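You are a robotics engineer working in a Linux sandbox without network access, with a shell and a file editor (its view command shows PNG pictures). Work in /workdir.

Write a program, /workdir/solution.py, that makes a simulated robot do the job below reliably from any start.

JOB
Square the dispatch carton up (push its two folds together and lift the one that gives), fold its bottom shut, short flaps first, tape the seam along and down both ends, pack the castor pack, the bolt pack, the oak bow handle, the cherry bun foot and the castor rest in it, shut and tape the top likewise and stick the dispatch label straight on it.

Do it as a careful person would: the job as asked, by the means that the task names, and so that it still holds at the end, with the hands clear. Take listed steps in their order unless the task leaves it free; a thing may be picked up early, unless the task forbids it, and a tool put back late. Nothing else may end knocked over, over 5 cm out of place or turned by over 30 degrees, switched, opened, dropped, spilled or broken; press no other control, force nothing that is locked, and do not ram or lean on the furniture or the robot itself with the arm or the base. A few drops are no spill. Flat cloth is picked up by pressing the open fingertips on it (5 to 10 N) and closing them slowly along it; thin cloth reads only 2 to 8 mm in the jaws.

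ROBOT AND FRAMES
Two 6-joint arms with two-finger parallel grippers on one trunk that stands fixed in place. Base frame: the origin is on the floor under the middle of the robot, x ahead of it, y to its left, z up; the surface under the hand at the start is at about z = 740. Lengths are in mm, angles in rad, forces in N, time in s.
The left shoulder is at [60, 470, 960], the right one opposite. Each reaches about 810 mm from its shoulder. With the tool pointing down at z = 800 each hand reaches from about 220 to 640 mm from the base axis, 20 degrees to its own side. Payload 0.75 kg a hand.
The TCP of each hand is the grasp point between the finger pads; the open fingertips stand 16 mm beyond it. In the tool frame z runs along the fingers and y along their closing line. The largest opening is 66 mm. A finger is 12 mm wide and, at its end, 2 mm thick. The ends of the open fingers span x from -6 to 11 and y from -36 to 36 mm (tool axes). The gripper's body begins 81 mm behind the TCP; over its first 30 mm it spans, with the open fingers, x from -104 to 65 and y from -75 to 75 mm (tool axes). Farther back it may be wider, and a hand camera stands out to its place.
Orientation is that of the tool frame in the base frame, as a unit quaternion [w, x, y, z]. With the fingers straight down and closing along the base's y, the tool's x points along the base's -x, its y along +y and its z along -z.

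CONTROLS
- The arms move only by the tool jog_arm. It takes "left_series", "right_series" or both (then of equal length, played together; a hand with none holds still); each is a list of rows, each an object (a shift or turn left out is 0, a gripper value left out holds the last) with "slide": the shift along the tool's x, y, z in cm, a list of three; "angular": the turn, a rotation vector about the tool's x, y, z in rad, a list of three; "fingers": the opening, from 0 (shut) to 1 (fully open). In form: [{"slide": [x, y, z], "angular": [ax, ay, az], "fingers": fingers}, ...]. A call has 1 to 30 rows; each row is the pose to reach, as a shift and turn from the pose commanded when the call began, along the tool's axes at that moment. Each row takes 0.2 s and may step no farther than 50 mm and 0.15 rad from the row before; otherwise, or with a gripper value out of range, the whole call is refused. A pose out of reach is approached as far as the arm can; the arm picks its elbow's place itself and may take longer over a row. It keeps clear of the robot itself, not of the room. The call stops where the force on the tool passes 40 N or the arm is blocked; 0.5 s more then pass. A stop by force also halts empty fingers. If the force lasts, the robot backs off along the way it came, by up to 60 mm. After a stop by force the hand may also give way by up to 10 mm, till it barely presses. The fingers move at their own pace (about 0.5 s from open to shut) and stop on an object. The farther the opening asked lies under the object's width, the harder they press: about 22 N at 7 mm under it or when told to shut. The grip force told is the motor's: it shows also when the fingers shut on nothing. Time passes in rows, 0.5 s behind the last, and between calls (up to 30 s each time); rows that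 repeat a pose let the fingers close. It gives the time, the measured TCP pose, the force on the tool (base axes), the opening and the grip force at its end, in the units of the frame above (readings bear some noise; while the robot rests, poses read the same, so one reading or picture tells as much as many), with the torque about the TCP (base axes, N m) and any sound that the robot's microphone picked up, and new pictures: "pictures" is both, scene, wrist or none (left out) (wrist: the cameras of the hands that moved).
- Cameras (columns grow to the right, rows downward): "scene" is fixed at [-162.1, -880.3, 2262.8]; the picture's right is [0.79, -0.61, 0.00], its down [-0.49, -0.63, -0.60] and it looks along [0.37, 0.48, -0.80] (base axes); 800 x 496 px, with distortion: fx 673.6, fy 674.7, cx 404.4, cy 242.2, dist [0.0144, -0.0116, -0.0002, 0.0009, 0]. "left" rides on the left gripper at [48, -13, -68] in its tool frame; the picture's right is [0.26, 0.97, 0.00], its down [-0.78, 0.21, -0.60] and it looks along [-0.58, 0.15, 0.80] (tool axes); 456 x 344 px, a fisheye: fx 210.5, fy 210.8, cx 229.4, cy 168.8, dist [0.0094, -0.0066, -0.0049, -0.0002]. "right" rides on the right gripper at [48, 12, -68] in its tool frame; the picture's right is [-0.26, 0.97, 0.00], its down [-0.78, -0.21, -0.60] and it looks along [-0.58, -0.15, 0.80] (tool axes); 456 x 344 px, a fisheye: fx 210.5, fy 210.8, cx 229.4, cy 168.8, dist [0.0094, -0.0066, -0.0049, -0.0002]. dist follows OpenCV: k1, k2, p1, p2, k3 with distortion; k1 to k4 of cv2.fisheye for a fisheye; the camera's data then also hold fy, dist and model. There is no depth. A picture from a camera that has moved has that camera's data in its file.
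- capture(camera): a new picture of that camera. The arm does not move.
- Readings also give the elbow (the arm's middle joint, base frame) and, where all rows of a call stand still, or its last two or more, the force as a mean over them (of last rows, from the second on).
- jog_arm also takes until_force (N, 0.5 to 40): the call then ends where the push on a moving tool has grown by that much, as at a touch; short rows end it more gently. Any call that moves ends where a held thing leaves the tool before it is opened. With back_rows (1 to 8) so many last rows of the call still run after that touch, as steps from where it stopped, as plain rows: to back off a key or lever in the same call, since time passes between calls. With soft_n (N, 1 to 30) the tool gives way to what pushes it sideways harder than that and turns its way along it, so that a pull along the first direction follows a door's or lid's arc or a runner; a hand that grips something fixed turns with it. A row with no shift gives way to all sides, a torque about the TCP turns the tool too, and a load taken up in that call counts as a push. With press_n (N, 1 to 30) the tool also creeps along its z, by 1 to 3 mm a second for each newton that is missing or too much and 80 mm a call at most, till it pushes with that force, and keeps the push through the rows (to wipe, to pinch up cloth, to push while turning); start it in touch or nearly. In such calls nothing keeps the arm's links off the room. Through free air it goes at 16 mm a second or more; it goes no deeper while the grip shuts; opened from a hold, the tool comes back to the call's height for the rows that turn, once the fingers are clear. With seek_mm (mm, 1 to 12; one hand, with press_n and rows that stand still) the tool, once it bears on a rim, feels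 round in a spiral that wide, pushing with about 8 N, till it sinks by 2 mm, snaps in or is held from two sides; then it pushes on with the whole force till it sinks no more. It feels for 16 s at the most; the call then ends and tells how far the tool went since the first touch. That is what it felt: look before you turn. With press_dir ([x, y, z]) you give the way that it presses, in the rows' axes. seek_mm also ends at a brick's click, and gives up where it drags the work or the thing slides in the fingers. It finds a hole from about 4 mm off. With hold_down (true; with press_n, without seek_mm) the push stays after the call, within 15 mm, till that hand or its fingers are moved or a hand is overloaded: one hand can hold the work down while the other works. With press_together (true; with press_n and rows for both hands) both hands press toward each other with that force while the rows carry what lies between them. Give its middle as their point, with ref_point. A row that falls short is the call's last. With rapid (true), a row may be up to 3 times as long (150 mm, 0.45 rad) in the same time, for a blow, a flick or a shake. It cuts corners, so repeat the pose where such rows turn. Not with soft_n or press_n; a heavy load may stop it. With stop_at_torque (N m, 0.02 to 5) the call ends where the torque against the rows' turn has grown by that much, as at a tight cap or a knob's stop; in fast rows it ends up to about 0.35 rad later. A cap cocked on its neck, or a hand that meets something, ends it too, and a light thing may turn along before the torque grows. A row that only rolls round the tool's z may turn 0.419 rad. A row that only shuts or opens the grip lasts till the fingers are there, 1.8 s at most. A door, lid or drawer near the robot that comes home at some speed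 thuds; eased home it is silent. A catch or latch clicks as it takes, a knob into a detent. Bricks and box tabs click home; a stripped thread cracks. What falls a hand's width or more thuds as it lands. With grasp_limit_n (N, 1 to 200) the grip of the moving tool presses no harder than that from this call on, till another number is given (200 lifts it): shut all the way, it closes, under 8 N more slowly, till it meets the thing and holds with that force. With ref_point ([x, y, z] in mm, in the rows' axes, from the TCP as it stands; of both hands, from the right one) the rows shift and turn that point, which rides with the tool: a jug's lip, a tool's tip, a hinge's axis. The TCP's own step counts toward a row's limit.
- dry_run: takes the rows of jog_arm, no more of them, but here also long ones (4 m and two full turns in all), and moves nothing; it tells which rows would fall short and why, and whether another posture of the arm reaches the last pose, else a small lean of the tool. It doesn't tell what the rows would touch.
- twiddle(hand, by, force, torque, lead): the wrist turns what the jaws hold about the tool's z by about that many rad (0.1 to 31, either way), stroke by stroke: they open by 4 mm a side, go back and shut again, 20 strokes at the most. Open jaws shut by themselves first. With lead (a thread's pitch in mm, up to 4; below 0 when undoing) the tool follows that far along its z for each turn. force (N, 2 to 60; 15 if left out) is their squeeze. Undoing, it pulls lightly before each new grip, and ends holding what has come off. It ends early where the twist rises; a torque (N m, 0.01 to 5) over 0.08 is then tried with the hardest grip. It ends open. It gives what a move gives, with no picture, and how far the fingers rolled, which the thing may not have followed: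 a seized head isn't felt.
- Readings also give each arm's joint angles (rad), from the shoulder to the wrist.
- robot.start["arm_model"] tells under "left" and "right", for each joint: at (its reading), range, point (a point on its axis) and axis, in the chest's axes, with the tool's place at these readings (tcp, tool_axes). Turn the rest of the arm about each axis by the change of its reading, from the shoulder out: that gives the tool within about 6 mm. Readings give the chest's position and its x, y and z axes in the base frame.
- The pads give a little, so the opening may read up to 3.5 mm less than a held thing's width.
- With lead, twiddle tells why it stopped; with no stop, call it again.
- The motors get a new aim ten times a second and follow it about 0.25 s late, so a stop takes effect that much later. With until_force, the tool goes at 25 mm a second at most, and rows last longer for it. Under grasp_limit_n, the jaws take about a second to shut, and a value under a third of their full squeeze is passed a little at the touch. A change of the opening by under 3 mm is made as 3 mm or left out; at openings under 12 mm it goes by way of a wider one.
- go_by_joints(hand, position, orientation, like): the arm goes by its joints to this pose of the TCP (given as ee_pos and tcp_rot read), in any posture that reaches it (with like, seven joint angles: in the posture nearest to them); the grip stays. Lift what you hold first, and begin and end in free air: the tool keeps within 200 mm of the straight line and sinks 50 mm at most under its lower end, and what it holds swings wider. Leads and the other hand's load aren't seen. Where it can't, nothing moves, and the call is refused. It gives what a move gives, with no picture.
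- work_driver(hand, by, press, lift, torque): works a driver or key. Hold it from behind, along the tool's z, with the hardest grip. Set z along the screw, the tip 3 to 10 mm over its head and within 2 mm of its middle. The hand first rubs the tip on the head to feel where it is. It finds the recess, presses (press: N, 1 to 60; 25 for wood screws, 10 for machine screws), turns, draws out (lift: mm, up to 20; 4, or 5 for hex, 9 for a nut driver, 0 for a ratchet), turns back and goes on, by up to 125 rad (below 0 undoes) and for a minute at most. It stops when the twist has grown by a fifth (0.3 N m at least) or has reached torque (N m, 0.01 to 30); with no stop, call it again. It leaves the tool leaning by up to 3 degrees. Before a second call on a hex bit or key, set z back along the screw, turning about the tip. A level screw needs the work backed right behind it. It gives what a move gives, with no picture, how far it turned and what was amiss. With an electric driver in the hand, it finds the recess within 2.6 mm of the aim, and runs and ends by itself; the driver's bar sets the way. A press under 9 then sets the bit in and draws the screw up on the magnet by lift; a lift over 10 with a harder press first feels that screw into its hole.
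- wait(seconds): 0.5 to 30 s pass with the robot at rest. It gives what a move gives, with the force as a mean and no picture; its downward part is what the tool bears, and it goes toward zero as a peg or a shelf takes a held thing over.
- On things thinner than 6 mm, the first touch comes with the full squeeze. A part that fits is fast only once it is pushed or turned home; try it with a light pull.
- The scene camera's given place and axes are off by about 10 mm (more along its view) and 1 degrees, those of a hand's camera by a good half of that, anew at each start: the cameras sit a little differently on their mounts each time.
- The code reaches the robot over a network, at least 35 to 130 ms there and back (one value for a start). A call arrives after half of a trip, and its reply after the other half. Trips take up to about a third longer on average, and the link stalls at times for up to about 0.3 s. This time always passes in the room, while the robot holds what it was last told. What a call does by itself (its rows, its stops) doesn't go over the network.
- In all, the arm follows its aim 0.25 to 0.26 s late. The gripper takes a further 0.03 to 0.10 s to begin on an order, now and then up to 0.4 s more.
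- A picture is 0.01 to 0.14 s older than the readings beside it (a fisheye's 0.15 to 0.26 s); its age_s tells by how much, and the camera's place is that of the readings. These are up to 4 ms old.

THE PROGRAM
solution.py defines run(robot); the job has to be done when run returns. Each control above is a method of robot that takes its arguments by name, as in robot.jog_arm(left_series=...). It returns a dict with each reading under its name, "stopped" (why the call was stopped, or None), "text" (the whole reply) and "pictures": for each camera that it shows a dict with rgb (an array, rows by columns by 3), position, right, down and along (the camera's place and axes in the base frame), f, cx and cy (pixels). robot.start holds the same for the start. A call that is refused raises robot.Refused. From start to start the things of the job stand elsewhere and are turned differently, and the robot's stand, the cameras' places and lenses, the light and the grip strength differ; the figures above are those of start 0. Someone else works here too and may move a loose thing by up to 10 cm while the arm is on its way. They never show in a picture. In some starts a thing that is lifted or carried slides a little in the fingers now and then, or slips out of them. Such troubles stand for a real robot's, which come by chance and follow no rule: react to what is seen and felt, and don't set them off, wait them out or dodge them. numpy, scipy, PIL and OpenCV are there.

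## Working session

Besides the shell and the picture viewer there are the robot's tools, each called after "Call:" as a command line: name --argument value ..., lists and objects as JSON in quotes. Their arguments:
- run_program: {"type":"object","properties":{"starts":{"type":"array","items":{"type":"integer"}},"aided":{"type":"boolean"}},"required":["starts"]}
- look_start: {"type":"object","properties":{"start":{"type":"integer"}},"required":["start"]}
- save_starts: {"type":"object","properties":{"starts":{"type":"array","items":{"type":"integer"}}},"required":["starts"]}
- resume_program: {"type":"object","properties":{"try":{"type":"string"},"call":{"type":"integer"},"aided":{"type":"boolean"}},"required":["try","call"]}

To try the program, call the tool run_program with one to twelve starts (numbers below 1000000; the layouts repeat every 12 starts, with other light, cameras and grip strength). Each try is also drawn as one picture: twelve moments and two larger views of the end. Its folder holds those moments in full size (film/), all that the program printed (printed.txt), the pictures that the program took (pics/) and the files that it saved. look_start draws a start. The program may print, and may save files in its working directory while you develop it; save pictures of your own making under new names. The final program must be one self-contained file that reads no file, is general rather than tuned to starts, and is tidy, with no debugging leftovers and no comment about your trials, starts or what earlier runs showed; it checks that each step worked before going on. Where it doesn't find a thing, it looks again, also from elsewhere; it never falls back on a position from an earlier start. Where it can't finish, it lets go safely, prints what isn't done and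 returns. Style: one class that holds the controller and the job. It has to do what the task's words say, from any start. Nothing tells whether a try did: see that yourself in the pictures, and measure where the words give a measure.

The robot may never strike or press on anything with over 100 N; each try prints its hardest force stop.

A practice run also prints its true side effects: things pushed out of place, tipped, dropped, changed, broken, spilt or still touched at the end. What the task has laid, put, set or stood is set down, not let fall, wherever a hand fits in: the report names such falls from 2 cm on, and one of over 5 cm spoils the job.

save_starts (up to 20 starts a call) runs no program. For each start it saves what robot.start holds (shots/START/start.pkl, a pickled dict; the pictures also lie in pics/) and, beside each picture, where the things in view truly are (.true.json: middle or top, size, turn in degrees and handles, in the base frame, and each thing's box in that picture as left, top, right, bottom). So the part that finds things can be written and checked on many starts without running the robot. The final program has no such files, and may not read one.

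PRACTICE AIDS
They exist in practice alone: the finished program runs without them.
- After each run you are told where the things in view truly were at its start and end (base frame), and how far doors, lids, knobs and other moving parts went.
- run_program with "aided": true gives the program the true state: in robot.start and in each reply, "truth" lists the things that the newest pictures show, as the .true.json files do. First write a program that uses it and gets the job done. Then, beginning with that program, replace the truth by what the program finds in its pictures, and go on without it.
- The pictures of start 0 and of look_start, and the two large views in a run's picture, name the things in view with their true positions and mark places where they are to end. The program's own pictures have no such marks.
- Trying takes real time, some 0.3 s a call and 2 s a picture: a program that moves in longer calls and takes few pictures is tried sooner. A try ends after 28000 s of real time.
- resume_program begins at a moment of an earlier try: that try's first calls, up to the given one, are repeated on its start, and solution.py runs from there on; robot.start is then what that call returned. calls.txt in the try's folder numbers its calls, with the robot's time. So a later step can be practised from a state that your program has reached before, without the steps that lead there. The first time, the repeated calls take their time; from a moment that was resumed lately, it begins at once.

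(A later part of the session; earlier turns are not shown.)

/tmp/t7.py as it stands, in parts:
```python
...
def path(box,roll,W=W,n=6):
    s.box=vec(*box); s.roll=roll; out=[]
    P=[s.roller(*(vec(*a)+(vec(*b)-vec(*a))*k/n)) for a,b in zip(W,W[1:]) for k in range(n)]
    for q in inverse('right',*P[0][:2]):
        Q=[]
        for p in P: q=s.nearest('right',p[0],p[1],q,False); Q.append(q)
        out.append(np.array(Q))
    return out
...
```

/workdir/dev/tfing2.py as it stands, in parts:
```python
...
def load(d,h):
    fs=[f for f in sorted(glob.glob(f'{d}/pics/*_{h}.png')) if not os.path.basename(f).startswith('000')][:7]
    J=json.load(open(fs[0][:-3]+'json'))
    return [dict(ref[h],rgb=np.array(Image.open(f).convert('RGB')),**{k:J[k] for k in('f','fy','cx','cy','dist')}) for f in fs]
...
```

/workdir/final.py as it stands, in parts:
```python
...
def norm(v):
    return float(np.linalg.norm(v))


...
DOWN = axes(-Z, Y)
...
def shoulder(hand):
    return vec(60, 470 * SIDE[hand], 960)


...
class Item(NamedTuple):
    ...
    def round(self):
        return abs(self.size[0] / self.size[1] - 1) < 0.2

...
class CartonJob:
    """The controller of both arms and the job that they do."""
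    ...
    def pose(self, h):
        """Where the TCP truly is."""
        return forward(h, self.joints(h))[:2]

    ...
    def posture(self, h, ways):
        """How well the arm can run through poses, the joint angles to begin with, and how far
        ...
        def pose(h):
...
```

```bash
cd /workdir; ls; cat dev/p1.py
```

```text
__pycache__
dev
final.py
keep
pics
runs
shots
solution.py
start0
class CartonJob:
    """The controller of both arms and the job that they do."""

    def __init__(self, robot):
        self.robot = robot
        self.now = dict(robot.start)
        self.offset = {h: np.zeros(6) for h in HANDS}     # joint zeros, rad
        self.mount = {h: np.zeros(6) for h in HANDS}      # camera mount errors, mm and mrad
        self.lead = {h: np.zeros(6) for h in HANDS}       # friction that is being made up for
        self.trim = {h: np.zeros(6) for h in HANDS}
        self.load = {h: None for h in HANDS}              # weight in N and its place in the tool
        self.carried = {h: [] for h in HANDS}             # outline of the load, in the tool
        self.contact = {h: np.zeros(3) for h in HANDS}    # where in the tool a push acts
        self.box = vec(440, -40, 90)                      # x, y and heading of the carton's seam
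        self.rack = 0.0                                   # by how much it is out of square
        self.roll = None                                  # about the seam; 0 is upright, None flat
        self.bends = np.zeros((2, 2))                     # bottom and top: short and long flaps
        self.former = None                                # roll and bends before an unchecked step
        self.flat = None                                  # the carton's pose while it is flat
        self.gun = self.gun_grip = None                   # the gun's roller in the tool, and its seat
        self.gun_rest = self.gun_park = None              # poses: where it belongs, where it waits
        self.label_roll = 0                               # of the hand that holds the label
        self.label_laid = False
        self.spots = {}                                   # where the items were last seen
        self.packed = {}                                  # those in the carton, with their heights
        self.heard = []                                   # the tape's sounds so far
        self.flaws = []                                   # what has not been done properly
        self.lens, self.sent, self.plan, self.goal = {}, {}, {}, {}
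        for h in HANDS:
            (p, R), picture = self.read_pose(h), robot.start["pictures"][h]
            u, _, w = np.linalg.svd(R.T @ vec(picture["right"], picture["down"], picture["along"]).T)
            self.lens[h] = R.T @ (vec(*picture["position"]) - p), u @ w
            self.take_as_is(h)
        self.init_job()

    # ------------------------------------------------------------ readings

    def read_pose(self, h):
        w, x, y, z = self.now[h + "_tcp_rot"]
        return vec(*self.now[h + "_ee_pos"]), Rotation.from_quat([x, y, z, w]).as_matrix()

    def read_joints(self, h):
        told = np.delete(vec(*self.now[h + "_joint angles"]), 2)
        return self.nearest(h, *self.read_pose(h), told, strict=False)

    def joints(self, h):
        q = self.read_joints(h)
        return q + self.offset[h] + FLEX * forward(h, q)[3]

    def pose(self, h):
        """Where the TCP truly is."""
        return forward(h, self.joints(h))[:2]

    def tip(self, h):
        p, R = self.pose(h)
        return p + TIP * R[:, 2]

    def width(self, h):
        return float(self.now[h + "_grip_width"])

    def force(self, h):
        return vec(*self.now[h + "_force"])

    def holds(self, h):
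        return len(self.carried[h]) > 0

    def forget_load(self, h):
        self.load[h], self.carried[h], self.contact[h] = None, [], np.zeros(3)

    def on_box(self, point):
        """A point in the standing carton's frame: along the seam, across it and over the rim."""
        return Rz(-self.box[2]) @ (point - vec(*self.box[:2], TABLE + self.rim))

    @property
    def rim(self):
        """Height of the standing carton's upper flaps when they are shut."""
        return CENTRE_HEIGHT[self.roll] + 51

    @property
    def upper(self):
        """Which end of the standing carton is up: 0 the bottom, 1 the top."""
        return int(self.roll == 0)

    @property
    def solids(self):
        return carton(np.r_[self.box, self.rack], self.roll, self.bends)

    @property
    def bulk(self):
        """Half length, half width and height of the room that the carton takes."""
        if self.roll is None:
            return np.zeros(3)
        return np.abs((np.vstack(self.solids) - vec(*self.box[:2], TABLE)) @ Rz(self.box[2])).max(0)

    # ------------------------------------------------------------ motion

    @staticmethod
    def nearest(h, p, R, q, strict=True):
        found = [q + wrap(k - q, 2 * np.pi) for k in inverse(h, p, R)]
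        if found:
            return min(found, key=lambda k: np.abs(k - q).sum())
        if strict:
            raise Trouble(f"the {h} hand cannot reach {np.round(p)}")
        return q

    def take_as_is(self, h):
        """After a stop the robot holds the measured pose: plan on from there."""
        q = self.read_joints(h)
        self.sent[h] = forward(h, q - SAG * forward(h, q)[3])[:2]
        self.plan[h] = self.joints(h)
        opening = self.goal[h][2] if h in self.goal else FULL_OPEN
        self.goal[h] = (*self.pose(h), opening, np.zeros(3))
        self.lead[h] = np.zeros(6)

    def command(self, h, q, push):
        """The pose to ask for so that the soft joints come to q and the tool pushes so."""
        _, R, J, weight = forward(h, q)
        self.lead[h] = np.clip(self.lead[h] + 3 * (q - self.plan[h]), -FRICTION, FRICTION)
        self.plan[h] = q
        wrench = np.r_[push, np.cross(R @ self.contact[h], push) / 1000]
        if self.load[h]:
            newton, place = self.load[h]
            wrench = wrench + newton * np.r_[Z, np.cross(R @ place, Z) / 1000]
        q = q - self.offset[h] - (FLEX + SAG) * weight + J.T @ wrench / STIFFNESS
        q = np.clip(q + self.lead[h] + self.trim[h], JOINT_LOW + 0.02, JOINT_HIGH - 0.02)
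        return forward(h, q)[:2]

    def call(self, name, **args):
        try:
            reply = getattr(self.robot, name)(**args)
        except self.robot.Refused as refusal:
            raise Trouble(f"a move was refused: {refusal}") from refusal
        self.now.update(reply)
        self.heard += [sound for sound in (reply.get("heard") or "").split(", ") if sound in ("rip", "snap")]
        return reply

    def play(self, paths, hold=0, **options):
        """Run rows (p, R, opening, push) of true poses."""
        count = max(len(path) for path in paths.values()) + hold
        solved = {}
        for h, path in paths.items():
            q, solved[h] = self.plan[h], []
            for way in path + path[-1:] * (count - len(path)):
                q = self.nearest(h, way[0], way[1], q)
                if joint_margin(q - self.offset[h]) < -0.03:
                    raise Trouble(f"the {h} arm cannot turn far enough at {np.round(way[0])}")
                solved[h].append((q, way))
        rows = {h: [] for h in paths}
        last = {h: self.sent[h] for h in paths}
        for k in range(count):
            spin = max(np.abs(solved[h][k][0] - self.plan[h]).max() for h in paths)
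            poses = {h: self.command(h, solved[h][k][0], solved[h][k][1][3]) for h in paths}
            n = max(int(spin / 0.22) + 1, *(self.steps(last[h], poses[h], 49, 0.148) for h in paths))
            for h in paths:
                self.goal[h] = solved[h][k][1]
                rows[h] += [(*self.between(last[h], poses[h], (i + 1) / n), self.goal[h][2])
                            for i in range(n)]
            last = poses
        for k in range(0, len(next(iter(rows.values()))), 30):
            series = {}
            for h in paths:
                p0, R0 = self.sent[h]
                series[h + "_series"] = [
                    {"slide": (R0.T @ (p - p0) / 10).tolist(), "angular": rotvec(R0.T @ R).tolist(),
                     "fingers": float(np.clip(g / FULL_OPEN, 0, 1))} for p, R, g in rows[h][k:k + 30]]
            reply = self.call("jog_arm", **series, **options)
            for h in paths:
                self.sent[h] = rows[h][k:k + 30][-1][:2]
            if reply["stopped"] or "out of reach" in reply["text"]:
                for h in paths:
                    self.take_as_is(h)
                    gripping = self.width(h) > 5 and self.now[h + "_finger_force"] > 3
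                    if f"({h} hand): the held thing left" in reply["text"] and not gripping:
                        self.forget_load(h)
                raise Trouble(f"a move ended early: {reply['stopped'] or 'the arm fell short'}")
        for h in paths:
            self.plan[h] = self.nearest(h, *self.goal[h][:2], self.joints(h))

    @staticmethod
    def steps(a, b, shift, turn):
        return max(1, int(np.ceil(max(norm(b[0] - a[0]) / shift, norm(rotvec(b[1] @ a[1].T)) / turn))))

    @staticmethod
    def between(a, b, k):
        return a[0] + k * (b[0] - a[0]), rot(k * rotvec(b[1] @ a[1].T)) @ a[1]

    def move(self, ways, step=36, **options):
        """Straight lines through waypoints (p, R, opening, push); the hands keep in step.
        An opening that is left out stays as it is, a push that is left out is none."""
        paths, last = {h: [] for h in ways}, {h: self.goal[h] for h in ways}
        for k in range(max(len(w) for w in ways.values())):
            ahead = {}
            for h, w in ways.items():
                p, R, g, push = (*w[min(k, len(w) - 1)], None, None)[:4]
                ahead[h] = (vec(*p), R, last[h][2] if g is None else g,
                            np.zeros(3) if push is None else vec(*push))
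            n = max(max(self.steps(last[h], ahead[h], step, min(0.12, step / 150)),
                        int(norm(ahead[h][3] - last[h][3]) * 2 / step)) for h in ways)
            for h, (_, _, g, push) in ahead.items():
                paths[h] += [(*self.between(last[h], ahead[h], i / n), g,
                              last[h][3] + (push - last[h][3]) * i / n) for i in range(1, n + 1)]
            last = ahead
        return self.play(paths, **options)

    def give(self, h, way, direction):
        """By how many mm a newton along a direction pushes the hand from a pose."""
        J = forward(h, self.nearest(h, *way[:2], self.plan[h], strict=False))[2][:3]
        return 1000 * norm(J / STIFFNESS @ J.T @ direction)

    def make_up(self, h, along=(1, 1, 0)):
        """Add what the hand has fallen short of its goal to all further commands."""
        miss = (self.goal[h][0] - self.pose(h)[0]) * along / 1000
        self.trim[h] += np.linalg.lstsq(forward(h, self.plan[h])[2], np.r_[miss, 0, 0, 0], rcond=0.02)[0]

    def posture(self, h, ways):
        """How well the arm can run through poses, the joint angles to begin with, and how far
        the joints then stay from their limits."""
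        best, route = (-10.0, None, -9.0), ways[:1]
        for a, b in zip(ways, ways[1:]):
            n = self.steps(a, b, 60, 0.2)
            route += [self.between(a, b, k / n) for k in range(1, n + 1)]
        for first in inverse(h, *ways[0][:2]):
            q, margin = first, 0.25
            for way in route:
                reached = self.nearest(h, way[0], way[1], q, strict=False)
                margin, q = min(margin, joint_margin(reached - self.offset[h]) - 9 * (reached is q)), reached
            merit = margin - 0.3 * (margin < 0) - 0.03 * np.abs(first - self.plan[h]).max() - 0.02 * abs(first[3])
            best = max(best, (merit, first, margin), key=lambda b: b[0])
        return best

    def clearance(self, h, postures):
        """How far a hand and what it carries stay from the carton and the things on the table."""
        shape = np.vstack([HAND_OUTLINE, *self.carried[h]])
        points = np.vstack([p + shape @ R.T for p, R, _, _ in (forward(h, q) for q in postures)])
        return min(gap(points, self.box, self.bulk), points[:, 2].min() - TABLE - 65)

    def swing(self, ways, hold=0, tries=3):
        """Go through free air, along lines of the joints that arch over what is in the way,
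        to each hand's first waypoint, in the posture that suits the further ones."""
        arcs, n = {}, 1
        for h, way in ways.items():
            start, end = self.plan[h], self.posture(h, way)[1]
            if end is None or joint_margin(end - self.offset[h]) < -0.03:
                raise Trouble(f"the {h} hand cannot reach {np.round(way[0][0])}")
            wanted = min(25, self.clearance(h, (start, end)) - 3)
            for arch in np.arange(0, 0.61, 0.1):
                def arc(k, start=start, end=end, arch=arch):
                    return start + (end - start) * k - vec(0, arch, 0, 0, 0, 0) * np.sin(np.pi * k)
                if self.clearance(h, map(arc, np.linspace(0, 1, 16))) > wanted:
                    break
            probe = [forward(h, arc(k / 8)) for k in range(9)]
            n = max(n, int(np.abs(end - start).max() / 0.2) + 1,
                    *(-(-self.steps(a, b, 44 / 20, 0.135 / 20) * 8 // 20) for a, b in zip(probe, probe[1:])))
            arcs[h] = arc, (*way[0], self.goal[h][2])[2]
        try:
            self.play({h: [(*forward(h, arc(k / n))[:2], opening, np.zeros(3)) for k in range(1, n + 1)]
                       for h, (arc, opening) in arcs.items()}, hold)
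        except Trouble:
            # Rows can stall where a wrist is straight; a joint move gets through there.
            if not tries or self.now["stopped"] or min(abs(self.plan[h][4]) for h in ways) > 0.25:
                raise
            for h, (arc, _) in arcs.items():
                self.jump(h, self.plan[h], arc(1)[4])
            self.swing(ways, hold, tries - 1)

    def jump(self, h, q, side=0):
        """The robot's own joint move, which also makes the commanded pose known. A wrist that is
        nearly straight is bent, to the given side."""
        if abs(q[4]) < 0.25:
            q = np.r_[q[:4], np.copysign(0.3, side or q[4]), q[5]]
        p, R = self.command(h, q, np.zeros(3))
        x, y, z, w = Rotation.from_matrix(R).as_quat().tolist()
        reply = self.call("go_by_joints", hand=h, position=p.tolist(), orientation=[w, x, y, z],
                          like=np.insert(q, 2, 0).tolist())
        self.sent[h], self.goal[h] = (p, R), (*forward(h, q)[:2], self.goal[h][2], np.zeros(3))
        if reply["stopped"]:
            self.take_as_is(h)

    def draw_back(self):
        """Raise both hands out of whatever they are at."""
        for _ in range(3):
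            paths = {}
            for h in HANDS:
                self.trim[h] = np.zeros(6)
                self.plan[h] = q = self.joints(h)
                paths[h] = [(*forward(h, q)[:2], self.goal[h][2], np.zeros(3))] * 2
                while paths[h][-1][0][2] < 1090 and len(paths[h]) < 30:
                    p, R, *rest = paths[h][-1]
                    up = self.nearest(h, p + 20 * Z, R, q, strict=False)
                    straight = joint_margin(up) > 0.05 and 0 < np.abs(up - q).max() < 0.2
                    q = up if straight else q - vec(0, 0.05, 0, 0, 0, 0)
                    paths[h].append((*forward(h, q)[:2], *rest))
            with suppress(Trouble):
                self.play(paths)
                break
        for h in HANDS:
            with suppress(Trouble):
                self.jump(h, self.joints(h))

    def stand_aside(self, h):
        """Turn a raised arm outward, out of the other's way."""
        p, R = self.goal[h][:2]
        turn = Rz(SIDE[h] * max(0, -20 - SIDE[h] * heading(p - shoulder(h))))
        self.swing({h: [(shoulder(h) + turn @ (p - shoulder(h)), turn @ R)]})

    def break_off(self, trouble):
        self.P('  !!', trouble)
        print(f"Setback at {self.now['t']:.0f} s: {trouble}.")
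        self.draw_back()

    def attempt(self, step, *args):
        """Do a step; where it goes wrong, draw back and look at the carton."""
        try:
            step(*args)
        except Trouble as trouble:
            self.break_off(trouble)
            self.find_box()

    def insist(self, step, *args, tries=3):
        """Do a step; where it goes wrong, draw back and begin it anew."""
        for left in reversed(range(tries)):
            try:
                return step(*args)
            except Trouble as trouble:
                self.break_off(trouble)
                if not left:
                    raise
                self.find_box()

    def grip(self, openings, rows=3, **options):
        return self.play({h: [(*self.goal[h][:2], g, self.goal[h][3])] * rows
                          for h, g in openings.items()}, **options)

    # ------------------------------------------------------------ cameras

    def as_view(self, h, picture):
        q = self.read_joints(h)
        return dict({k: picture[k] for k in ("rgb", "f", "fy", "cx", "cy", "dist")},
                    hand=h, q=q + FLEX * forward(h, q)[3], opening=self.width(h), seat=self.lens[h])

    def look(self, h):
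        return self.as_view(h, self.call("capture", camera=h)["pictures"][h])

    def view_pose(self, h, target, eye, head, up=10):
        """Tool pose that has the camera at eye, with target a little over the picture's middle
        and the picture's lower edge toward the heading."""
        place, looks = self.lens[h]
        R = axes(target - eye, Rz(head) @ X) @ Rx(-up) @ looks.T
        return eye - R @ place, R
```

```bash
cd /workdir; cat dev/p2.py; cat dev/p8.py
```

```text
    def seat(self, view, mount=None):
        """The camera in its tool's frame."""
        cam = dict(view, p=view["seat"][0], R=view["seat"][1])
        return nudged(cam, self.mount[view["hand"]] if mount is None else mount)

    def camera(self, view, offset=None, mount=None):
        """The camera in the base frame."""
        h = view["hand"]
        p, R = forward(h, view["q"] + (self.offset[h] if offset is None else offset))[:2]
        cam = self.seat(view, mount)
        return dict(cam, p=p + R @ cam["p"], R=R @ cam["R"])

    def clear_part(self, view):
        """The part of a picture that is inside the lens circle and not behind the fingers."""
        return lens_circle(view) * ~fill(self.seat(view), finger_solids(view["opening"]), 3)

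    # ------------------------------------------------------------ calibration

    def find_fingers(self, views):
        """Camera place in the tool, from the open fingers. In the mean of several pictures they are
        dark and grey against the card, whatever glare a single one has."""
        image = -np.mean([tinted(v["rgb"], (1, 0, -0.6)) for v in views], 0)
        cam, (P, T, N), mask = self.seat(views[0], np.zeros(6)), finger_edges(), np.ones_like(image)
        shifts = grid(*[np.arange(-16, 16.1, 2)] * 3)
        best = shifts[contrast(cam, image, mask, P[::3] - shifts[:, None], T[::3], N[::3], 3).argmax()]
        return resect(nudged(cam, np.r_[best, 0, 0, 0]), image, mask, (P, T, N), (6, 4, 2),
                      vec(5, 5, 5, 10, 10, 10))

    def find_flat(self, view):
        """Rough x, y and turn of the flat carton anywhere on the table."""
        cam, image, mask = self.camera(view), tinted(view["rgb"], TAN), self.clear_part(view)
        image = gaussian_filter(np.clip(image, 0, 110), 3)
        spots = grid(np.arange(250, 650, 12), np.arange(-200, 280, 12), [TABLE])
        best = []
        for turn in range(-48, 49, 6):
            P, T, N = placed([a[::3] for a in flat_edges()], 0, Rz(turn))
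            score = contrast(cam, image, mask, P + spots[:, None], T, N, 6)
            best.append((score.max(), *spots[score.argmax()][:2], turn))
        return vec(*max(best)[1:])

    def sight_flat(self, view, flat):
        """The camera's pose as the flat carton shows it, in the carton's frame."""
        cam, image, mask = self.camera(view), tinted(view["rgb"], TAN), self.clear_part(view)
        C = Rz(flat[2])
        cam.update(p=C.T @ (cam["p"] - vec(*flat[:2], TABLE)), R=C.T @ cam["R"])
        P, T, N = (a[::2] for a in flat_edges())
        turns = grid(*[np.arange(-175, 176, 35)] * 3)
        turned = np.einsum("kji,nj->kni", Rotation.from_rotvec(turns / 1000).as_matrix(), P - cam["p"])
        score = contrast(cam, gaussian_filter(np.clip(image, 0, 110), 2), mask, turned + cam["p"], T, N, 5)
        return max((resect(nudged(cam, np.r_[0, 0, 0, turns[k]]), image, mask, flat_edges(),
                           (12, 8, 4, 3), vec(15, 15, 15, 50, 50, 50)) for k in np.argsort(-score)[:3]),
                   key=lambda sight: sight[2])

    def adjust(self, fingers, sights, flat):
        """Joint zeros, camera mounts and the carton's place that suit all sightings best."""
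        def whiten(information, spread):
            covariance = np.linalg.inv(information + 1e-6 * np.eye(6)) + np.diag(spread ** 2)
            return np.linalg.inv(np.linalg.cholesky(covariance))

        def miss(cam, seen, p=0, C=np.eye(3)):
            return np.r_[C.T @ (cam["p"] - p) - seen["p"], rotvec(C.T @ cam["R"] @ seen["R"].T) * 1000]

        tips = {h: whiten(fingers[h][1], vec(0.7, 0.7, 0.7, 4, 4, 4)) for h in HANDS}
        weights = [whiten(sight[1], vec(2, 2, 2, 5, 5, 5)) for sight in sights]
        spread = np.tile(np.r_[np.radians([1.5, 1.2, 1.2, 3, 3, 3]) * 1000, 5, 5, 5, 10, 10, 10], 2)

        def errors(x):
            own = dict(zip(HANDS, x[:24].reshape(2, 2, 6)))
            out = [x[:24] / spread, (x[24:] - flat) / 500]
            out += [tips[h] @ miss(self.seat(fingers[h][0], own[h][1]), fingers[h][0]) for h in HANDS]
            for (seen, _, _), weight in zip(sights, weights):
                zeros, mount = own[seen["hand"]]
                out.append(weight @ miss(self.camera(seen, zeros / 1000, mount), seen,
                                        vec(*x[24:26], TABLE), Rz(x[26])))
            return np.concatenate(out)

        start = np.concatenate([np.r_[self.offset[h] * 1000, self.mount[h]] for h in HANDS] + [flat])
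        fit = least_squares(errors, start, loss="soft_l1", f_scale=2, max_nfev=8, diff_step=None)
        for h, (zeros, mount) in zip(HANDS, fit.x[:24].reshape(2, 2, 6)):
            self.offset[h], self.mount[h] = zeros / 1000, mount
        return fit.x[24:], np.abs(fit.fun[39:]).reshape(-1, 6).max(1)

    def calibrate_from(self, views):
        fingers = {h: self.find_fingers([v for v in views if v["hand"] == h]) for h in HANDS}
        flat, _ = self.adjust(fingers, [], np.zeros(3))
        flat, sights, misfit = self.find_flat(views[0]), [], [np.inf]
        for view in views:
            sight = self.sight_flat(view, flat)
            if sight[2] > 0.6:
                sights.append(sight)
                flat, misfit = self.adjust(fingers, sights, flat)
        if any(sum(s[0]["hand"] == h for s in sights) < 3 for h in HANDS) or np.median(misfit) > 3:
            return None
        return flat

    def calibrate(self):
        """Look at the flat carton from several sides: that gives its place and the arms' errors."""
        for h in HANDS:
            with suppress(Trouble):
                self.jump(h, self.posture(h, [(self.pose(h)[0] + 30 * Z, DOWN)])[1])
        target = vec(440, -40, TABLE)
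        for higher in (0, 25, -20):
            views = []
            for pair in zip(VIEWS, VIEWS[::-1]):
                self.swing({h: [self.view_pose(h, target, vec(x, y * SIDE[h], z + higher), head * SIDE[h])]
                            for h, (x, y, z, head) in zip(HANDS, pair)}, hold=1)
                views += [self.look(h) for h in HANDS]
                if len(views) == 2:
                    flat = self.find_flat(views[0])
                    target[:2] = np.clip(flat[:2] - 85 * Rz(flat[2])[:2, 1], (360, -100), (520, 10))
            flat = self.calibrate_from(views)
            if flat is not None:
                return flat
        raise Trouble("the flat carton was not found")


    # ------------------------------------------------------------ looking

    def sight(self, h):
        view = self.look(h)
        return dict(self.camera(view), mask=self.clear_part(view))

    def peek(self, target, eyes, up=15):
        """Pictures of a target from each hand's eye point, or from as near to it as the arm gets."""
        def merit(h, way):
            room = gap(way[0] + HAND_OUTLINE @ way[1].T, self.box, self.bulk)
            return self.posture(h, [way])[0] - 0.1 * way[1][2, 2] + min(0, room - 40) / 50

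        def pose(h):
            for nearer in range(0, 121, 30):
                eye = eyes[h] + nearer * unit((shoulder(h) - eyes[h]) * (1, 1, 0))
                way = max((self.view_pose(h, target, eye, head, up) for head in range(-135, 136, 15)),
                          key=lambda way: merit(h, way))
                if self.posture(h, [way])[2] > 0:
                    break
            return way

        self.swing({h: [(*pose(h), self.goal[h][2] if self.holds(h) else FULL_OPEN)] for h in eyes}, hold=1)
        return [self.sight(h) for h in eyes]

    def match_box(self, cams, roll, bends):
        """The pose at which the carton in a given state suits the pictures best, and how well."""
        def model(x):
            return carton(x, roll, bends)

        best = (np.r_[self.box, self.rack], 0)
        for span, turn in ((30, 8), (120, 32)):
            x = search(cams, model, np.r_[self.box, self.rack], TAN, span, np.linspace(-turn, turn, 9))
            x = search(cams, model, x, TAN, 18, (-4, -2, 0, 2, 4))
            loose = 0.1 if bends[0, 1] > 80 else 10
            best = max(best, fit(cams, model, x, TAN, vec(30, 30, 10, loose)), key=lambda b: b[1])
            if best[1] > 0.7:
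                break
        self.showfit(cams, model, best)
        return best

    def expect(self, roll, end=0, bends=None):
        """Note the state that a step is about to give the carton; the next look has to confirm it."""
        self.former = self.former or (self.roll, self.bends.copy())
        self.roll = roll
        if bends:
            self.bends[end] = bends

    def fit_box(self, cams):
        """Bring what is known of the carton into line with pictures; tells whether they show it."""
        state = self.roll, self.bends
        x, share = self.match_box(cams, *state)
        if self.former and share < 0.85:
            other, rival = self.match_box(cams, *self.former)
            if rival > share + 0.03:
                x, share, state = other, rival, self.former
        if share > 0.55:
            self.box, self.rack, (self.roll, self.bends), self.former = x[:3], x[3], state, None
        return share > 0.55

    def find_box(self):
        """Look at the carton with the empty hands; tells whether it is as and where it was expected."""
        box, roll, bends = self.box, self.roll, self.bends.copy()
        if self.gun_rest and self.holds("right") and norm(self.goal["right"][0] - self.gun_park[0]) > 5:
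            self.stand_aside("left")
            self.swing({"right": [self.gun_park]})
        for back, side, high in ((70, 200, 170), (20, 260, 120), (120, 240, 200)):
            top = vec(*np.clip(self.box[:2], (350, -110), (480, 60)), TABLE + self.bulk[2])
            eyes = {h: top + vec(-back, side * SIDE[h], high) for h in HANDS if not self.holds(h)}
            if self.fit_box(self.peek(top - self.bulk[2] / 2 * Z, eyes)):
                return self.roll == roll and (self.bends == bends).all() and norm(self.box[:2] - box[:2]) < 22
        raise Trouble("the carton is not where and how it should be")

    # ------------------------------------------------------------ the job

    def shut(self):
        """Fold the upper end of the standing carton shut, short flaps first."""
        self.insist(self.fold_short_flaps)
        self.insist(self.fold_long_flaps)

    def lay_tape(self):
        self.return_gun()
        self.bring_to(BENCH)
        self.take_gun()
        self.find_box()
        if not self.is_at(BENCH, 40):
            raise Trouble("the carton has moved")
        self.tape()

    def return_gun(self):
        if not self.gun_rest:
            return
        if self.width("right") < HANDLE / 2 or not self.holds("right"):
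            self.forget_load("right")
            self.take_gun()
        self.put_gun_back()

    def seal(self):
        """Tape the upper end, and go over it again where that has left gaps."""
        for _ in range(3):
            self.insist(self.lay_tape, tries=4)
            self.insist(self.return_gun)
            if not self.insist(self.bare_spots):
                return
            self.P('  !! bare')
        self.flaws.append(f"the tape on the {('bottom', 'top')[self.upper]} has gaps")

    def close_bottom(self):
        self.turn_to(180)
        self.shut()

    def turn_over(self):
        self.bring_to(MIDDLE)
        self.turn_to(0)

    def put_label_on(self):
        if not self.holds("right"):
            self.bring_to(DESK)
        if not self.label_laid:
            if not self.holds("right"):
                self.take_label()
            self.find_box()
            self.lay_label()
        self.rub_label()
        return self.label_skew()

    def label(self):
        if self.insist(self.put_label_on) > 8:
            self.flaws.append("the label lies askew")

    def let_go(self):
        """Put down what the hands hold, as well as can be, and take them clear."""
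        self.draw_back()
        try:
            if self.gun_rest and self.width("right") > HANDLE / 2:
                self.put_gun_back()
            if self.holds("left"):
                sole, R = self.carried["left"].mean(0), leaning(0, 12)
                ways = [(vec(400, 330, TABLE + up) - R @ sole, R) for up in (150, 0)]
                self.swing({"left": ways})
                self.move({"left": ways[1:]}, step=10)
            self.grip({h: FULL_OPEN for h in HANDS})
        except Trouble:
            pass
        self.draw_back()

    def run(self):
        steps = (("square the carton up", self.square_up), ("fold its bottom shut", self.close_bottom),
                 ("tape the bottom", self.seal), ("stand it upright", self.turn_over), ("pack it", self.pack),
                 ("fold its top shut", self.shut), ("tape the top", self.seal), ("label it", self.label))
        for k, (_, step) in enumerate(steps):
            try:
                step()
            except Trouble as trouble:
                self.let_go()
                self.flaws.append(f"stopped because {trouble}; still to do: {', '.join(s for s, _ in steps[k:])}")
                break
        print(f"Not done: {'; '.join(self.flaws)}." if self.flaws else "The carton is packed, taped and labelled.")
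```

Call:
save_starts --starts '[160,163]'

```text
shots/160: start.pkl, pics/000_scene.true.json, pics/000_right.true.json, pics/000_left.true.json
shots/163: start.pkl, pics/000_scene.true.json, pics/000_right.true.json, pics/000_left.true.json
```

```bash
cd /workdir; grep -n "def inverse" -A48 dev/p0.py; grep -n "def forward" -A25 dev/p0.py; grep -n "posture(" dev/p?.py; cat dev/mock.py; cat dev/final.py; python3 - <<'E'
import pickle
for s in (160,163):
    d=pickle.load(open(f'shots/{s}/start.pkl','rb'))
    for k in d:
        if k.endswith(('ee_pos','tcp_rot','joint angles')) or k.startswith('chest'): print(s,k,d[k])
E
```

```text
123:def inverse(hand, p, R):
124-    """Joint angles of both wrist postures; none when the pose is out of reach."""
125-    s = -SIDE[hand]
126-    w = p - HAND * R[:, 2] - shoulder(hand)
127-    d = norm(w)
128-    if not 60 < d < UPPER_ARM + FOREARM - 0.5:
129-        return []
130-    yaw, pitch = np.arctan2(w[1], w[0]), np.arctan2(np.hypot(w[0], w[1]), w[2])
131-    a = pitch - np.arccos((UPPER_ARM ** 2 + d * d - FOREARM ** 2) / (2 * UPPER_ARM * d))
132-    b = pitch + np.arccos((FOREARM ** 2 + d * d - UPPER_ARM ** 2) / (2 * FOREARM * d))
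133-    M = (rot([0, 0, yaw]) @ rot([0, b, 0])).T @ R
134-    bend = np.arccos(np.clip(M[2, 2], -1, 1))
135-    roll, spin = np.arctan2(M[1, 2], M[0, 2]), np.arctan2(M[2, 1], -M[2, 0])
136-    return [vec(s * yaw, a - ELBOW_BEND, b - a + ELBOW_BEND, s * wrap(roll + k, 2 * np.pi),
137-                sign * bend, s * wrap(spin + k, 2 * np.pi)) for sign, k in ((1, 0), (-1, np.pi))]
138-
139-
140-def joint_margin(q):
141-    return float(np.min(np.minimum(q - JOINT_LOW, JOINT_HIGH - q)))
142-
143-
144-def gap(points, place, bulk):
145-    """How far points stay from a block on the table: half length, half width and height."""
146-    return np.max(np.abs((points - vec(*place[:2], TABLE)) @ Rz(place[2])) - bulk, 1).min()
147-
148-
149-def at_tip(p, R, *rest):
150-    """Waypoint that puts the fingertips, not the TCP, at p."""
151-    return (p - TIP * R[:, 2], R, *rest)
152-
153-
154-# ---------------------------------------------------------------- pictures
155-
156-def project(cam, points):
157-    """Pixels of points in a fisheye picture; cam holds the lens, the place p and the axes R."""
158-    c = (np.asarray(points, float) - cam["p"]) @ cam["R"]
159-    r = np.hypot(c[..., 0], c[..., 1]) + 1e-9
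160-    t = np.minimum(np.arctan2(r, c[..., 2]), 1.5)
161-    k, t2 = cam["dist"], t * t
162-    s = np.where(t < 1.3, t * (1 + t2 * (k[0] + t2 * (k[1] + t2 * (k[2] + t2 * k[3])))), 2 * t) / r
163-    return np.stack([cam["f"] * s * c[..., 0] + cam["cx"], cam["fy"] * s * c[..., 1] + cam["cy"]], -1)
164-
165-
166-def sample(image, uv, order=1):
167-    return map_coordinates(image, [uv[..., 1], uv[..., 0]], order=order, cval=0)
168-
169-
170-def edge_points(edges, spacing):
171-    """Points, directions and outward normals along edges (from, to, outward)."""
101:def forward(hand, q):
102-    """TCP, tool axes, Jacobian (m, rad) and the joint torques of the arm's own weight."""
103-    s, base = -SIDE[hand], shoulder(hand)
104-    waist = rot([0, 0, s * q[0]])
105-    elbow = base + waist @ rot([0, q[1] + ELBOW_BEND, 0])[:, 2] * UPPER_ARM
106-    fore = waist @ rot([0, q[1] + q[2], 0])
107-    wrist = elbow + fore[:, 2] * FOREARM
108-    rolled = fore @ rot([0, 0, s * q[3]])
109-    bent = rolled @ rot([0, q[4], 0])
110-    R = bent @ rot([0, 0, s * q[5]])
111-    p = wrist + HAND * R[:, 2]
112-    axis = np.array([s * Z, waist[:, 1], waist[:, 1], s * fore[:, 2], rolled[:, 1], s * R[:, 2]])
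113-    pivot = np.array([base, base, elbow, wrist, wrist, wrist])
114-    lever = np.cross(axis, p - pivot) / 1000
115-    weight = np.zeros(6)
116-    for newton, place, n in ((8, (base + elbow) / 2, 2), (9, (elbow + wrist) / 2, 3),
117-                             (9, wrist + 70 * R[:, 2], 6)):
118-        arm = (place - pivot[:n]) / 1000
119-        weight[:n] -= newton * (axis[:n, 0] * arm[:, 1] - axis[:n, 1] * arm[:, 0])
120-    return p, R, np.hstack([lever, axis]).T, weight
121-
122-
123-def inverse(hand, p, R):
124-    """Joint angles of both wrist postures; none when the pose is out of reach."""
125-    s = -SIDE[hand]
126-    w = p - HAND * R[:, 2] - shoulder(hand)
dev/p1.py:215:    def posture(self, h, ways):
dev/p1.py:242:            start, end = self.plan[h], self.posture(h, way)[1]
dev/p2.py:100:                self.jump(h, self.posture(h, [(self.pose(h)[0] + 30 * Z, DOWN)])[1])
dev/p2.py:127:            return self.posture(h, [way])[0] - 0.1 * way[1][2, 2] + min(0, room - 40) / 50
dev/p2.py:134:                if self.posture(h, [way])[2] > 0:
dev/p3.py:109:            self.posture("left", [at(123 + slid, 0, -42)])[0], self.posture("right", [hook(133, slid=slid)])[0]))
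dev/p4.py:26:            return self.posture(h, route(h, spin))[0] + min(0, min(room) - 55, room[1] - 64) / 100
dev/p5.py:41:            _, q, margin = self.posture("right", ways(turn)[::-1])
dev/p5.py:49:        self.P('   room', gap(ways[0][0] + HAND_OUTLINE @ ways[0][1].T, self.box, self.bulk), self.posture(h, ways)[2])
dev/p5.py:51:                              or self.posture(h, ways)[2] < -0.03):
dev/p5.py:191:        if abs(self.gun_grip[2] - 55) > 15 or self.posture("right", course)[2] < -0.03:
dev/p6.py:65:                merit = self.posture("left", ways)[0]
dev/p6.py:81:            if self.posture(h, [at_tip(tip + 45 * Z, R), at_tip(tip, R)])[0] > 0.05:
dev/p6.py:156:        while lean < item.lean + 10 and self.posture(h, [way(1, 95 - base), way(1, -3)])[2] < 0.04:
dev/p7.py:50:            self.posture(h, way)[0] for way in (self.peeling(spot, roll), self.laying(roll))))
"""mock.py START | mock.py RUNDIR CALL : kinematics only"""
import sys,os,pickle,json,glob,numpy as np
sys.path.insert(0,'/workdir'); import solution as S
from scipy.spatial.transform import Rotation as Rot
class Refused(Exception): pass
class Mock:
    mock=True; Refused=Refused
    def __init__(s,a):
        k=a[0] if len(a)==1 else str(int(a[0].rstrip('/').split('start')[-1].split('_')[0])%12)
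        s.layout=int(k); s.start=pickle.load(open(f'/workdir/shots/{k}/start.pkl','rb')); s.pics=s.start['pictures']
        s.start['truth']=list({t['name']:t for f in glob.glob(f'/workdir/shots/{k}/pics/*.true.json') for t in json.load(open(f))['things']}.values())
        s.cmd={}; s.seat={}
        for h in S.HANDS:
            p,R=s.pose(h); c=s.pics[h]; s.seat[h]=(R.T@(c['position']-p),R.T@np.array([c['right'],c['down'],c['along']]).T)
        if len(a)>1: f=f'{a[0]}/snaps/{a[1]}.pkl'; open('/workdir/dev/resume.txt','a').write(f+'\n'); sn=pickle.load(open(f,'rb')); s.start={**sn[0],'pictures':{}}
        s.now=dict(s.start); s.cmd={h:s.pose(h) for h in S.HANDS}
        if len(a)>1: s.cmd=dict(sn[1]['sent'])
    def pose(s,h):
        w,x,y,z=s.start[h+'_tcp_rot']; return np.array(s.start[h+'_ee_pos']),Rot.from_quat([x,y,z,w]).as_matrix()
    def put(s,h,p,R,q=None):
        q=S.CartonJob.nearest(h,p,R,np.delete(np.array(s.now[h+'_joint angles']),2) if q is None else q,False)
        x,y,z,w=Rot.from_matrix(R).as_quat(); s.now.update({h+'_ee_pos':list(p),h+'_tcp_rot':[w,x,y,z],h+'_joint angles':list(np.insert(q,2,0))})
    def out(s,dt,**k): s.now['t']+=dt; return {**s.now,'stopped':None,'text':'','pictures':{},'heard':'rip, snap',**k}
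    def jog_arm(s,**a):
        for h in S.HANDS:
            rows=a.get(h+'_series')
            if not rows: continue
            assert len(rows)<=30; n=len(rows); p0,R0=last=s.cmd[h]
            for r in rows:
                p,R=p0+R0@np.array(r['slide'])*10,R0@S.rot(r['angular'])
                assert S.norm(p-last[0])<=50 and S.norm(S.rotvec(R@last[1].T))<=.15; last=p,R; s.put(h,p,R); s.now[h+'_grip_width']=r['fingers']*66
            s.cmd[h]=last
        return s.out(.2*n+.6)
    def go_by_joints(s,hand,position,orientation,like):
        w,x,y,z=orientation; s.cmd[hand]=np.array(position),Rot.from_quat([x,y,z,w]).as_matrix(); s.put(hand,*s.cmd[hand],np.delete(np.array(like),2)); return s.out(2)
    def wait(s,seconds): return s.out(seconds)
    def capture(s,camera):
        c=dict(s.pics[camera])
        if camera in s.cmd:
            p,R=s.cmd[camera]; c['position']=p+R@s.seat[camera][0]; c['right'],c['down'],c['along']=(R@s.seat[camera][1]).T
        return {'stopped':None,'text':'','pictures':{camera:c}}
a=[os.path.abspath(sys.argv[1]),sys.argv[2]] if len(sys.argv)>2 else sys.argv[1:]
m=Mock(a); os.makedirs('/tmp/mock',exist_ok=True); os.chdir('/tmp/mock'); S.run(m)
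t=open('log.txt').read(); print(*[l for l in t.split('\n') if 'Traceback' in l or '!!' in l][:3],t.split('\n')[-2])
"""Strip the development calls from dev/p?.py -> /workdir/final.py"""
import glob,re
src=''.join(open(f).read() for f in sorted(glob.glob('/workdir/dev/p?.py')))
out=[]
for l in src.split('\n'):
    if re.match(r"\s*(self\.(P|show|showgun|showfit|init_job)\(|self\.cands =|if not look: self\.showgun)",l): continue
    l=re.sub(r"; (LB\(self|self\.showgun\().*$","",l)
    out.append(l)
src='\n'.join(out)
src=re.sub(r'\n\n\n+(    # -)',r'\n\n\1',src)
src=re.sub(r'([^\n])\n(    # ------|    def seat)',r'\1\n\n\2',src)
src=re.sub(r'except Trouble as trouble:\n(?!.*trouble)',r'except Trouble:\n',src) if 0 else src
L=src.split('\n')
for i,l in enumerate(L):
    if l.strip()=='except Trouble as trouble:':
        ind=len(l)-len(l.lstrip()); j=i+1
        while L[j].strip() and len(L[j])-len(L[j].lstrip())>ind: j+=1
        if not any('trouble' in k for k in L[i+1:j]): L[i]=l.replace(' as trouble','')
src='\n'.join(L).rstrip('\n')+'\n\n\ndef run(robot):\n    CartonJob(robot).run()\n'
open('/workdir/final.py','w').write(src)
160 left_ee_pos [447.3, 347.0, 1029.2]
160 left_tcp_rot [-0.01, 0.0, 1.0, 0.003]
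160 left_joint angles [0.307, 0.178, 0.0, 1.445, 0.0, 1.541, 0.307]
160 right_ee_pos [287.1, -18.4, 1067.6]
160 right_tcp_rot [-0.006, -0.004, 1.0, -0.01]
160 right_joint angles [1.103, 0.646, 0.0, 0.572, 0.002, 1.946, 1.094]
160 chest position [-0.0, -0.1, 960.0]
160 chest axes [[1.0, 0.0004, 0.0], [-0.0004, 1.0, 0.0], [0.0, 0.0, 1.0]]
163 left_ee_pos [330.6, 315.6, 1024.3]
163 left_tcp_rot [-0.008, 0.0, 1.0, 0.004]
163 left_joint angles [0.518, -0.136, 0.0, 1.845, 0.0, 1.452, 0.517]
163 right_ee_pos [286.9, -18.4, 1064.9]
163 right_tcp_rot [-0.007, -0.004, 1.0, -0.01]
163 right_joint angles [1.103, 0.642, 0.0, 0.59, 0.005, 1.934, 1.096]
163 chest position [0.0, 0.1, 960.0]
163 chest axes [[1.0, 0.0, 0.0], [0.0, 1.0, 0.0], [0.0, 0.0, 1.0]]
```

Call:
save_starts --starts '[168,169,170,171,172,173,174,175,176,177,178,179]'

```text
shots/168: start.pkl, pics/000_scene.true.json, pics/000_right.true.json, pics/000_left.true.json
shots/169: start.pkl, pics/000_scene.true.json, pics/000_right.true.json, pics/000_left.true.json
shots/170: start.pkl, pics/000_scene.true.json, pics/000_right.true.json, pics/000_left.true.json
shots/171: start.pkl, pics/000_scene.true.json, pics/000_right.true.json, pics/000_left.true.json
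shots/172: start.pkl, pics/000_scene.true.json, pics/000_right.true.json, pics/000_left.true.json
shots/173: start.pkl, pics/000_scene.true.json, pics/000_right.true.json, pics/000_left.true.json
shots/174: start.pkl, pics/000_scene.true.json, pics/000_right.true.json, pics/000_left.true.json
shots/175: start.pkl, pics/000_scene.true.json, pics/000_right.true.json, pics/000_left.true.json
shots/176: start.pkl, pics/000_scene.true.json, pics/000_right.true.json, pics/000_left.true.json
shots/177: start.pkl, pics/000_scene.true.json, pics/000_right.true.json, pics/000_left.true.json
shots/178: start.pkl, pics/000_scene.true.json, pics/000_right.true.json, pics/000_left.true.json
shots/179: start.pkl, pics/000_scene.true.json, pics/000_right.true.json, pics/000_left.true.json
```

```bash
cd /workdir; cat > /tmp/chk.py <<'E'
import sys,pickle,glob,numpy as np
sys.path.insert(0,'/workdir'); import solution as S
class R: pass
for d in sorted(glob.glob('shots/*'),key=lambda s:int(s.split('/')[1])):
    r=R(); r.start=pickle.load(open(d+'/start.pkl','rb')); j=S.CartonJob(r)
    o=[]
    for h in S.HANDS:
        p=j.pose(h)[0]+30*S.Z
        w=p-S.HAND*S.DOWN[:,2]-S.shoulder(h)
        b=j.posture(h,[(p,S.DOWN)])
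        o.append((np.round(p).tolist(), round(S.UPPER_ARM+S.FOREARM-S.norm(w)), None if b[1] is None else round(b[2],2)))
    print(d,o)
print(S.JOINT_LOW,S.JOINT_HIGH,S.ELBOW_BEND,S.VIEWS)
E
python3 /tmp/chk.py; cat runs/127_start160/printed.txt | tail -20; cat runs/127_start160/calls.txt
```

```text
shots/0 [([343.0, 239.0, 1022.0], 157, 0.25), ([350.0, -20.0, 1014.0], 13, 0.25)]
shots/1 [([347.0, 305.0, 1021.0], 184, 0.25), ([344.0, -76.0, 1006.0], 62, 0.25)]
shots/2 [([322.0, 267.0, 1104.0], 128, 0.25), ([277.0, -82.0, 1104.0], 44, 0.25)]
shots/3 [([359.0, 216.0, 1091.0], 93, 0.25), ([338.0, -102.0, 1062.0], 55, 0.25)]
shots/4 [([393.0, 333.0, 1034.0], 154, 0.25), ([287.0, -18.0, 1076.0], 9, 0.25)]
shots/5 [([390.0, 287.0, 1050.0], 130, 0.25), ([350.0, -30.0, 1019.0], 19, 0.25)]
shots/6 [([305.0, 181.0, 1105.0], 93, 0.25), ([285.0, -44.0, 1094.0], 19, 0.25)]
shots/7 [([360.0, 330.0, 1097.0], 133, 0.25), ([350.0, -25.0, 1023.0], 13, 0.25)]
shots/8 [([357.0, 218.0, 1070.0], 108, 0.25), ([346.0, -64.0, 1038.0], 37, 0.25)]
shots/9 [([356.0, 219.0, 1087.0], 99, 0.25), ([349.0, -41.0, 1042.0], 17, 0.25)]
shots/10 [([423.0, 317.0, 1079.0], 99, 0.25), ([279.0, -72.0, 1085.0], 47, 0.25)]
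shots/11 [([458.0, 356.0, 1018.0], 118, 0.25), ([281.0, -63.0, 1088.0], 39, 0.25)]
shots/160 [([447.0, 347.0, 1059.0], 101, 0.25), ([287.0, -18.0, 1098.0], -2, None)]
shots/163 [([331.0, 316.0, 1054.0], 177, 0.25), ([287.0, -18.0, 1095.0], 0, None)]
shots/168 [([369.0, 251.0, 1020.0], 146, 0.25), ([284.0, -49.0, 1091.0], 26, 0.25)]
shots/169 [([348.0, 231.0, 1088.0], 108, 0.25), ([350.0, -28.0, 1015.0], 19, 0.25)]
shots/170 [([403.0, 277.0, 1071.0], 104, 0.25), ([279.0, -72.0, 1097.0], 40, 0.25)]
shots/171 [([413.0, 289.0, 1069.0], 103, 0.25), ([336.0, -107.0, 1038.0], 72, 0.25)]
shots/172 [([334.0, 296.0, 1102.0], 134, 0.25), ([284.0, -51.0, 1108.0], 18, 0.24)]
shots/173 [([356.0, 220.0, 1095.0], 94, 0.25), ([284.0, -47.0, 1087.0], 27, 0.25)]
shots/174 [([352.0, 226.0, 1107.0], 91, 0.25), ([340.0, -94.0, 1041.0], 59, 0.25)]
shots/175 [([364.0, 338.0, 1106.0], 127, 0.25), ([347.0, -57.0, 1002.0], 48, 0.25)]
shots/176 [([353.0, 306.0, 1057.0], 157, 0.25), ([282.0, -63.0, 1099.0], 32, 0.25)]
shots/177 [([359.0, 312.0, 1096.0], 129, 0.25), ([343.0, -80.0, 1054.0], 41, 0.25)]
shots/178 [([438.0, 291.0, 1014.0], 117, 0.25), ([281.0, -64.0, 1078.0], 45, 0.25)]
shots/179 [([409.0, 278.0, 1082.0], 94, 0.25), ([343.0, -79.0, 1055.0], 40, 0.25)]
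[-3.054 -1.815  0.3   -3.054 -1.833 -3.054] [3.054 1.222 3.107 3.054 2.199 3.054] 0.1965 ((320, 170, 1130, 0), (300, 170, 1010, -70), (340, 120, 1030, -50), (470, 260, 1020, 5), (430, 290, 960, 10), (460, 280, 1000, 85), (290, 240, 1150, 105))
  File "<frozen runpy>", line 203, in _run_module_as_main
  File "<frozen runpy>", line 88, in _run_code
  File "solution.py", line 1925, in run
    CartonJob(robot).run()
    ~~~~~~~~~~~~~~~~~~~~^^
  File "solution.py", line 1916, in run
    step()
    ~~~~^^
  File "solution.py", line 1115, in square_up
    self.flat = np.r_[self.calibrate(), 2]
                      ~~~~~~~~~~~~~~^^
  File "solution.py", line 910, in calibrate
    self.jump(h, self.posture(h, [(self.pose(h)[0] + 30 * Z, DOWN)])[1])
    ~~~~~~~~~^^^^^^^^^^^^^^^^^^^^^^^^^^^^^^^^^^^^^^^^^^^^^^^^^^^^^^^^^^^
  File "solution.py", line 730, in jump
    if abs(q[4]) < 0.25:
           ~^^^
TypeError: 'NoneType' object is not subscriptable
1 0.9 s go_by_joints
```

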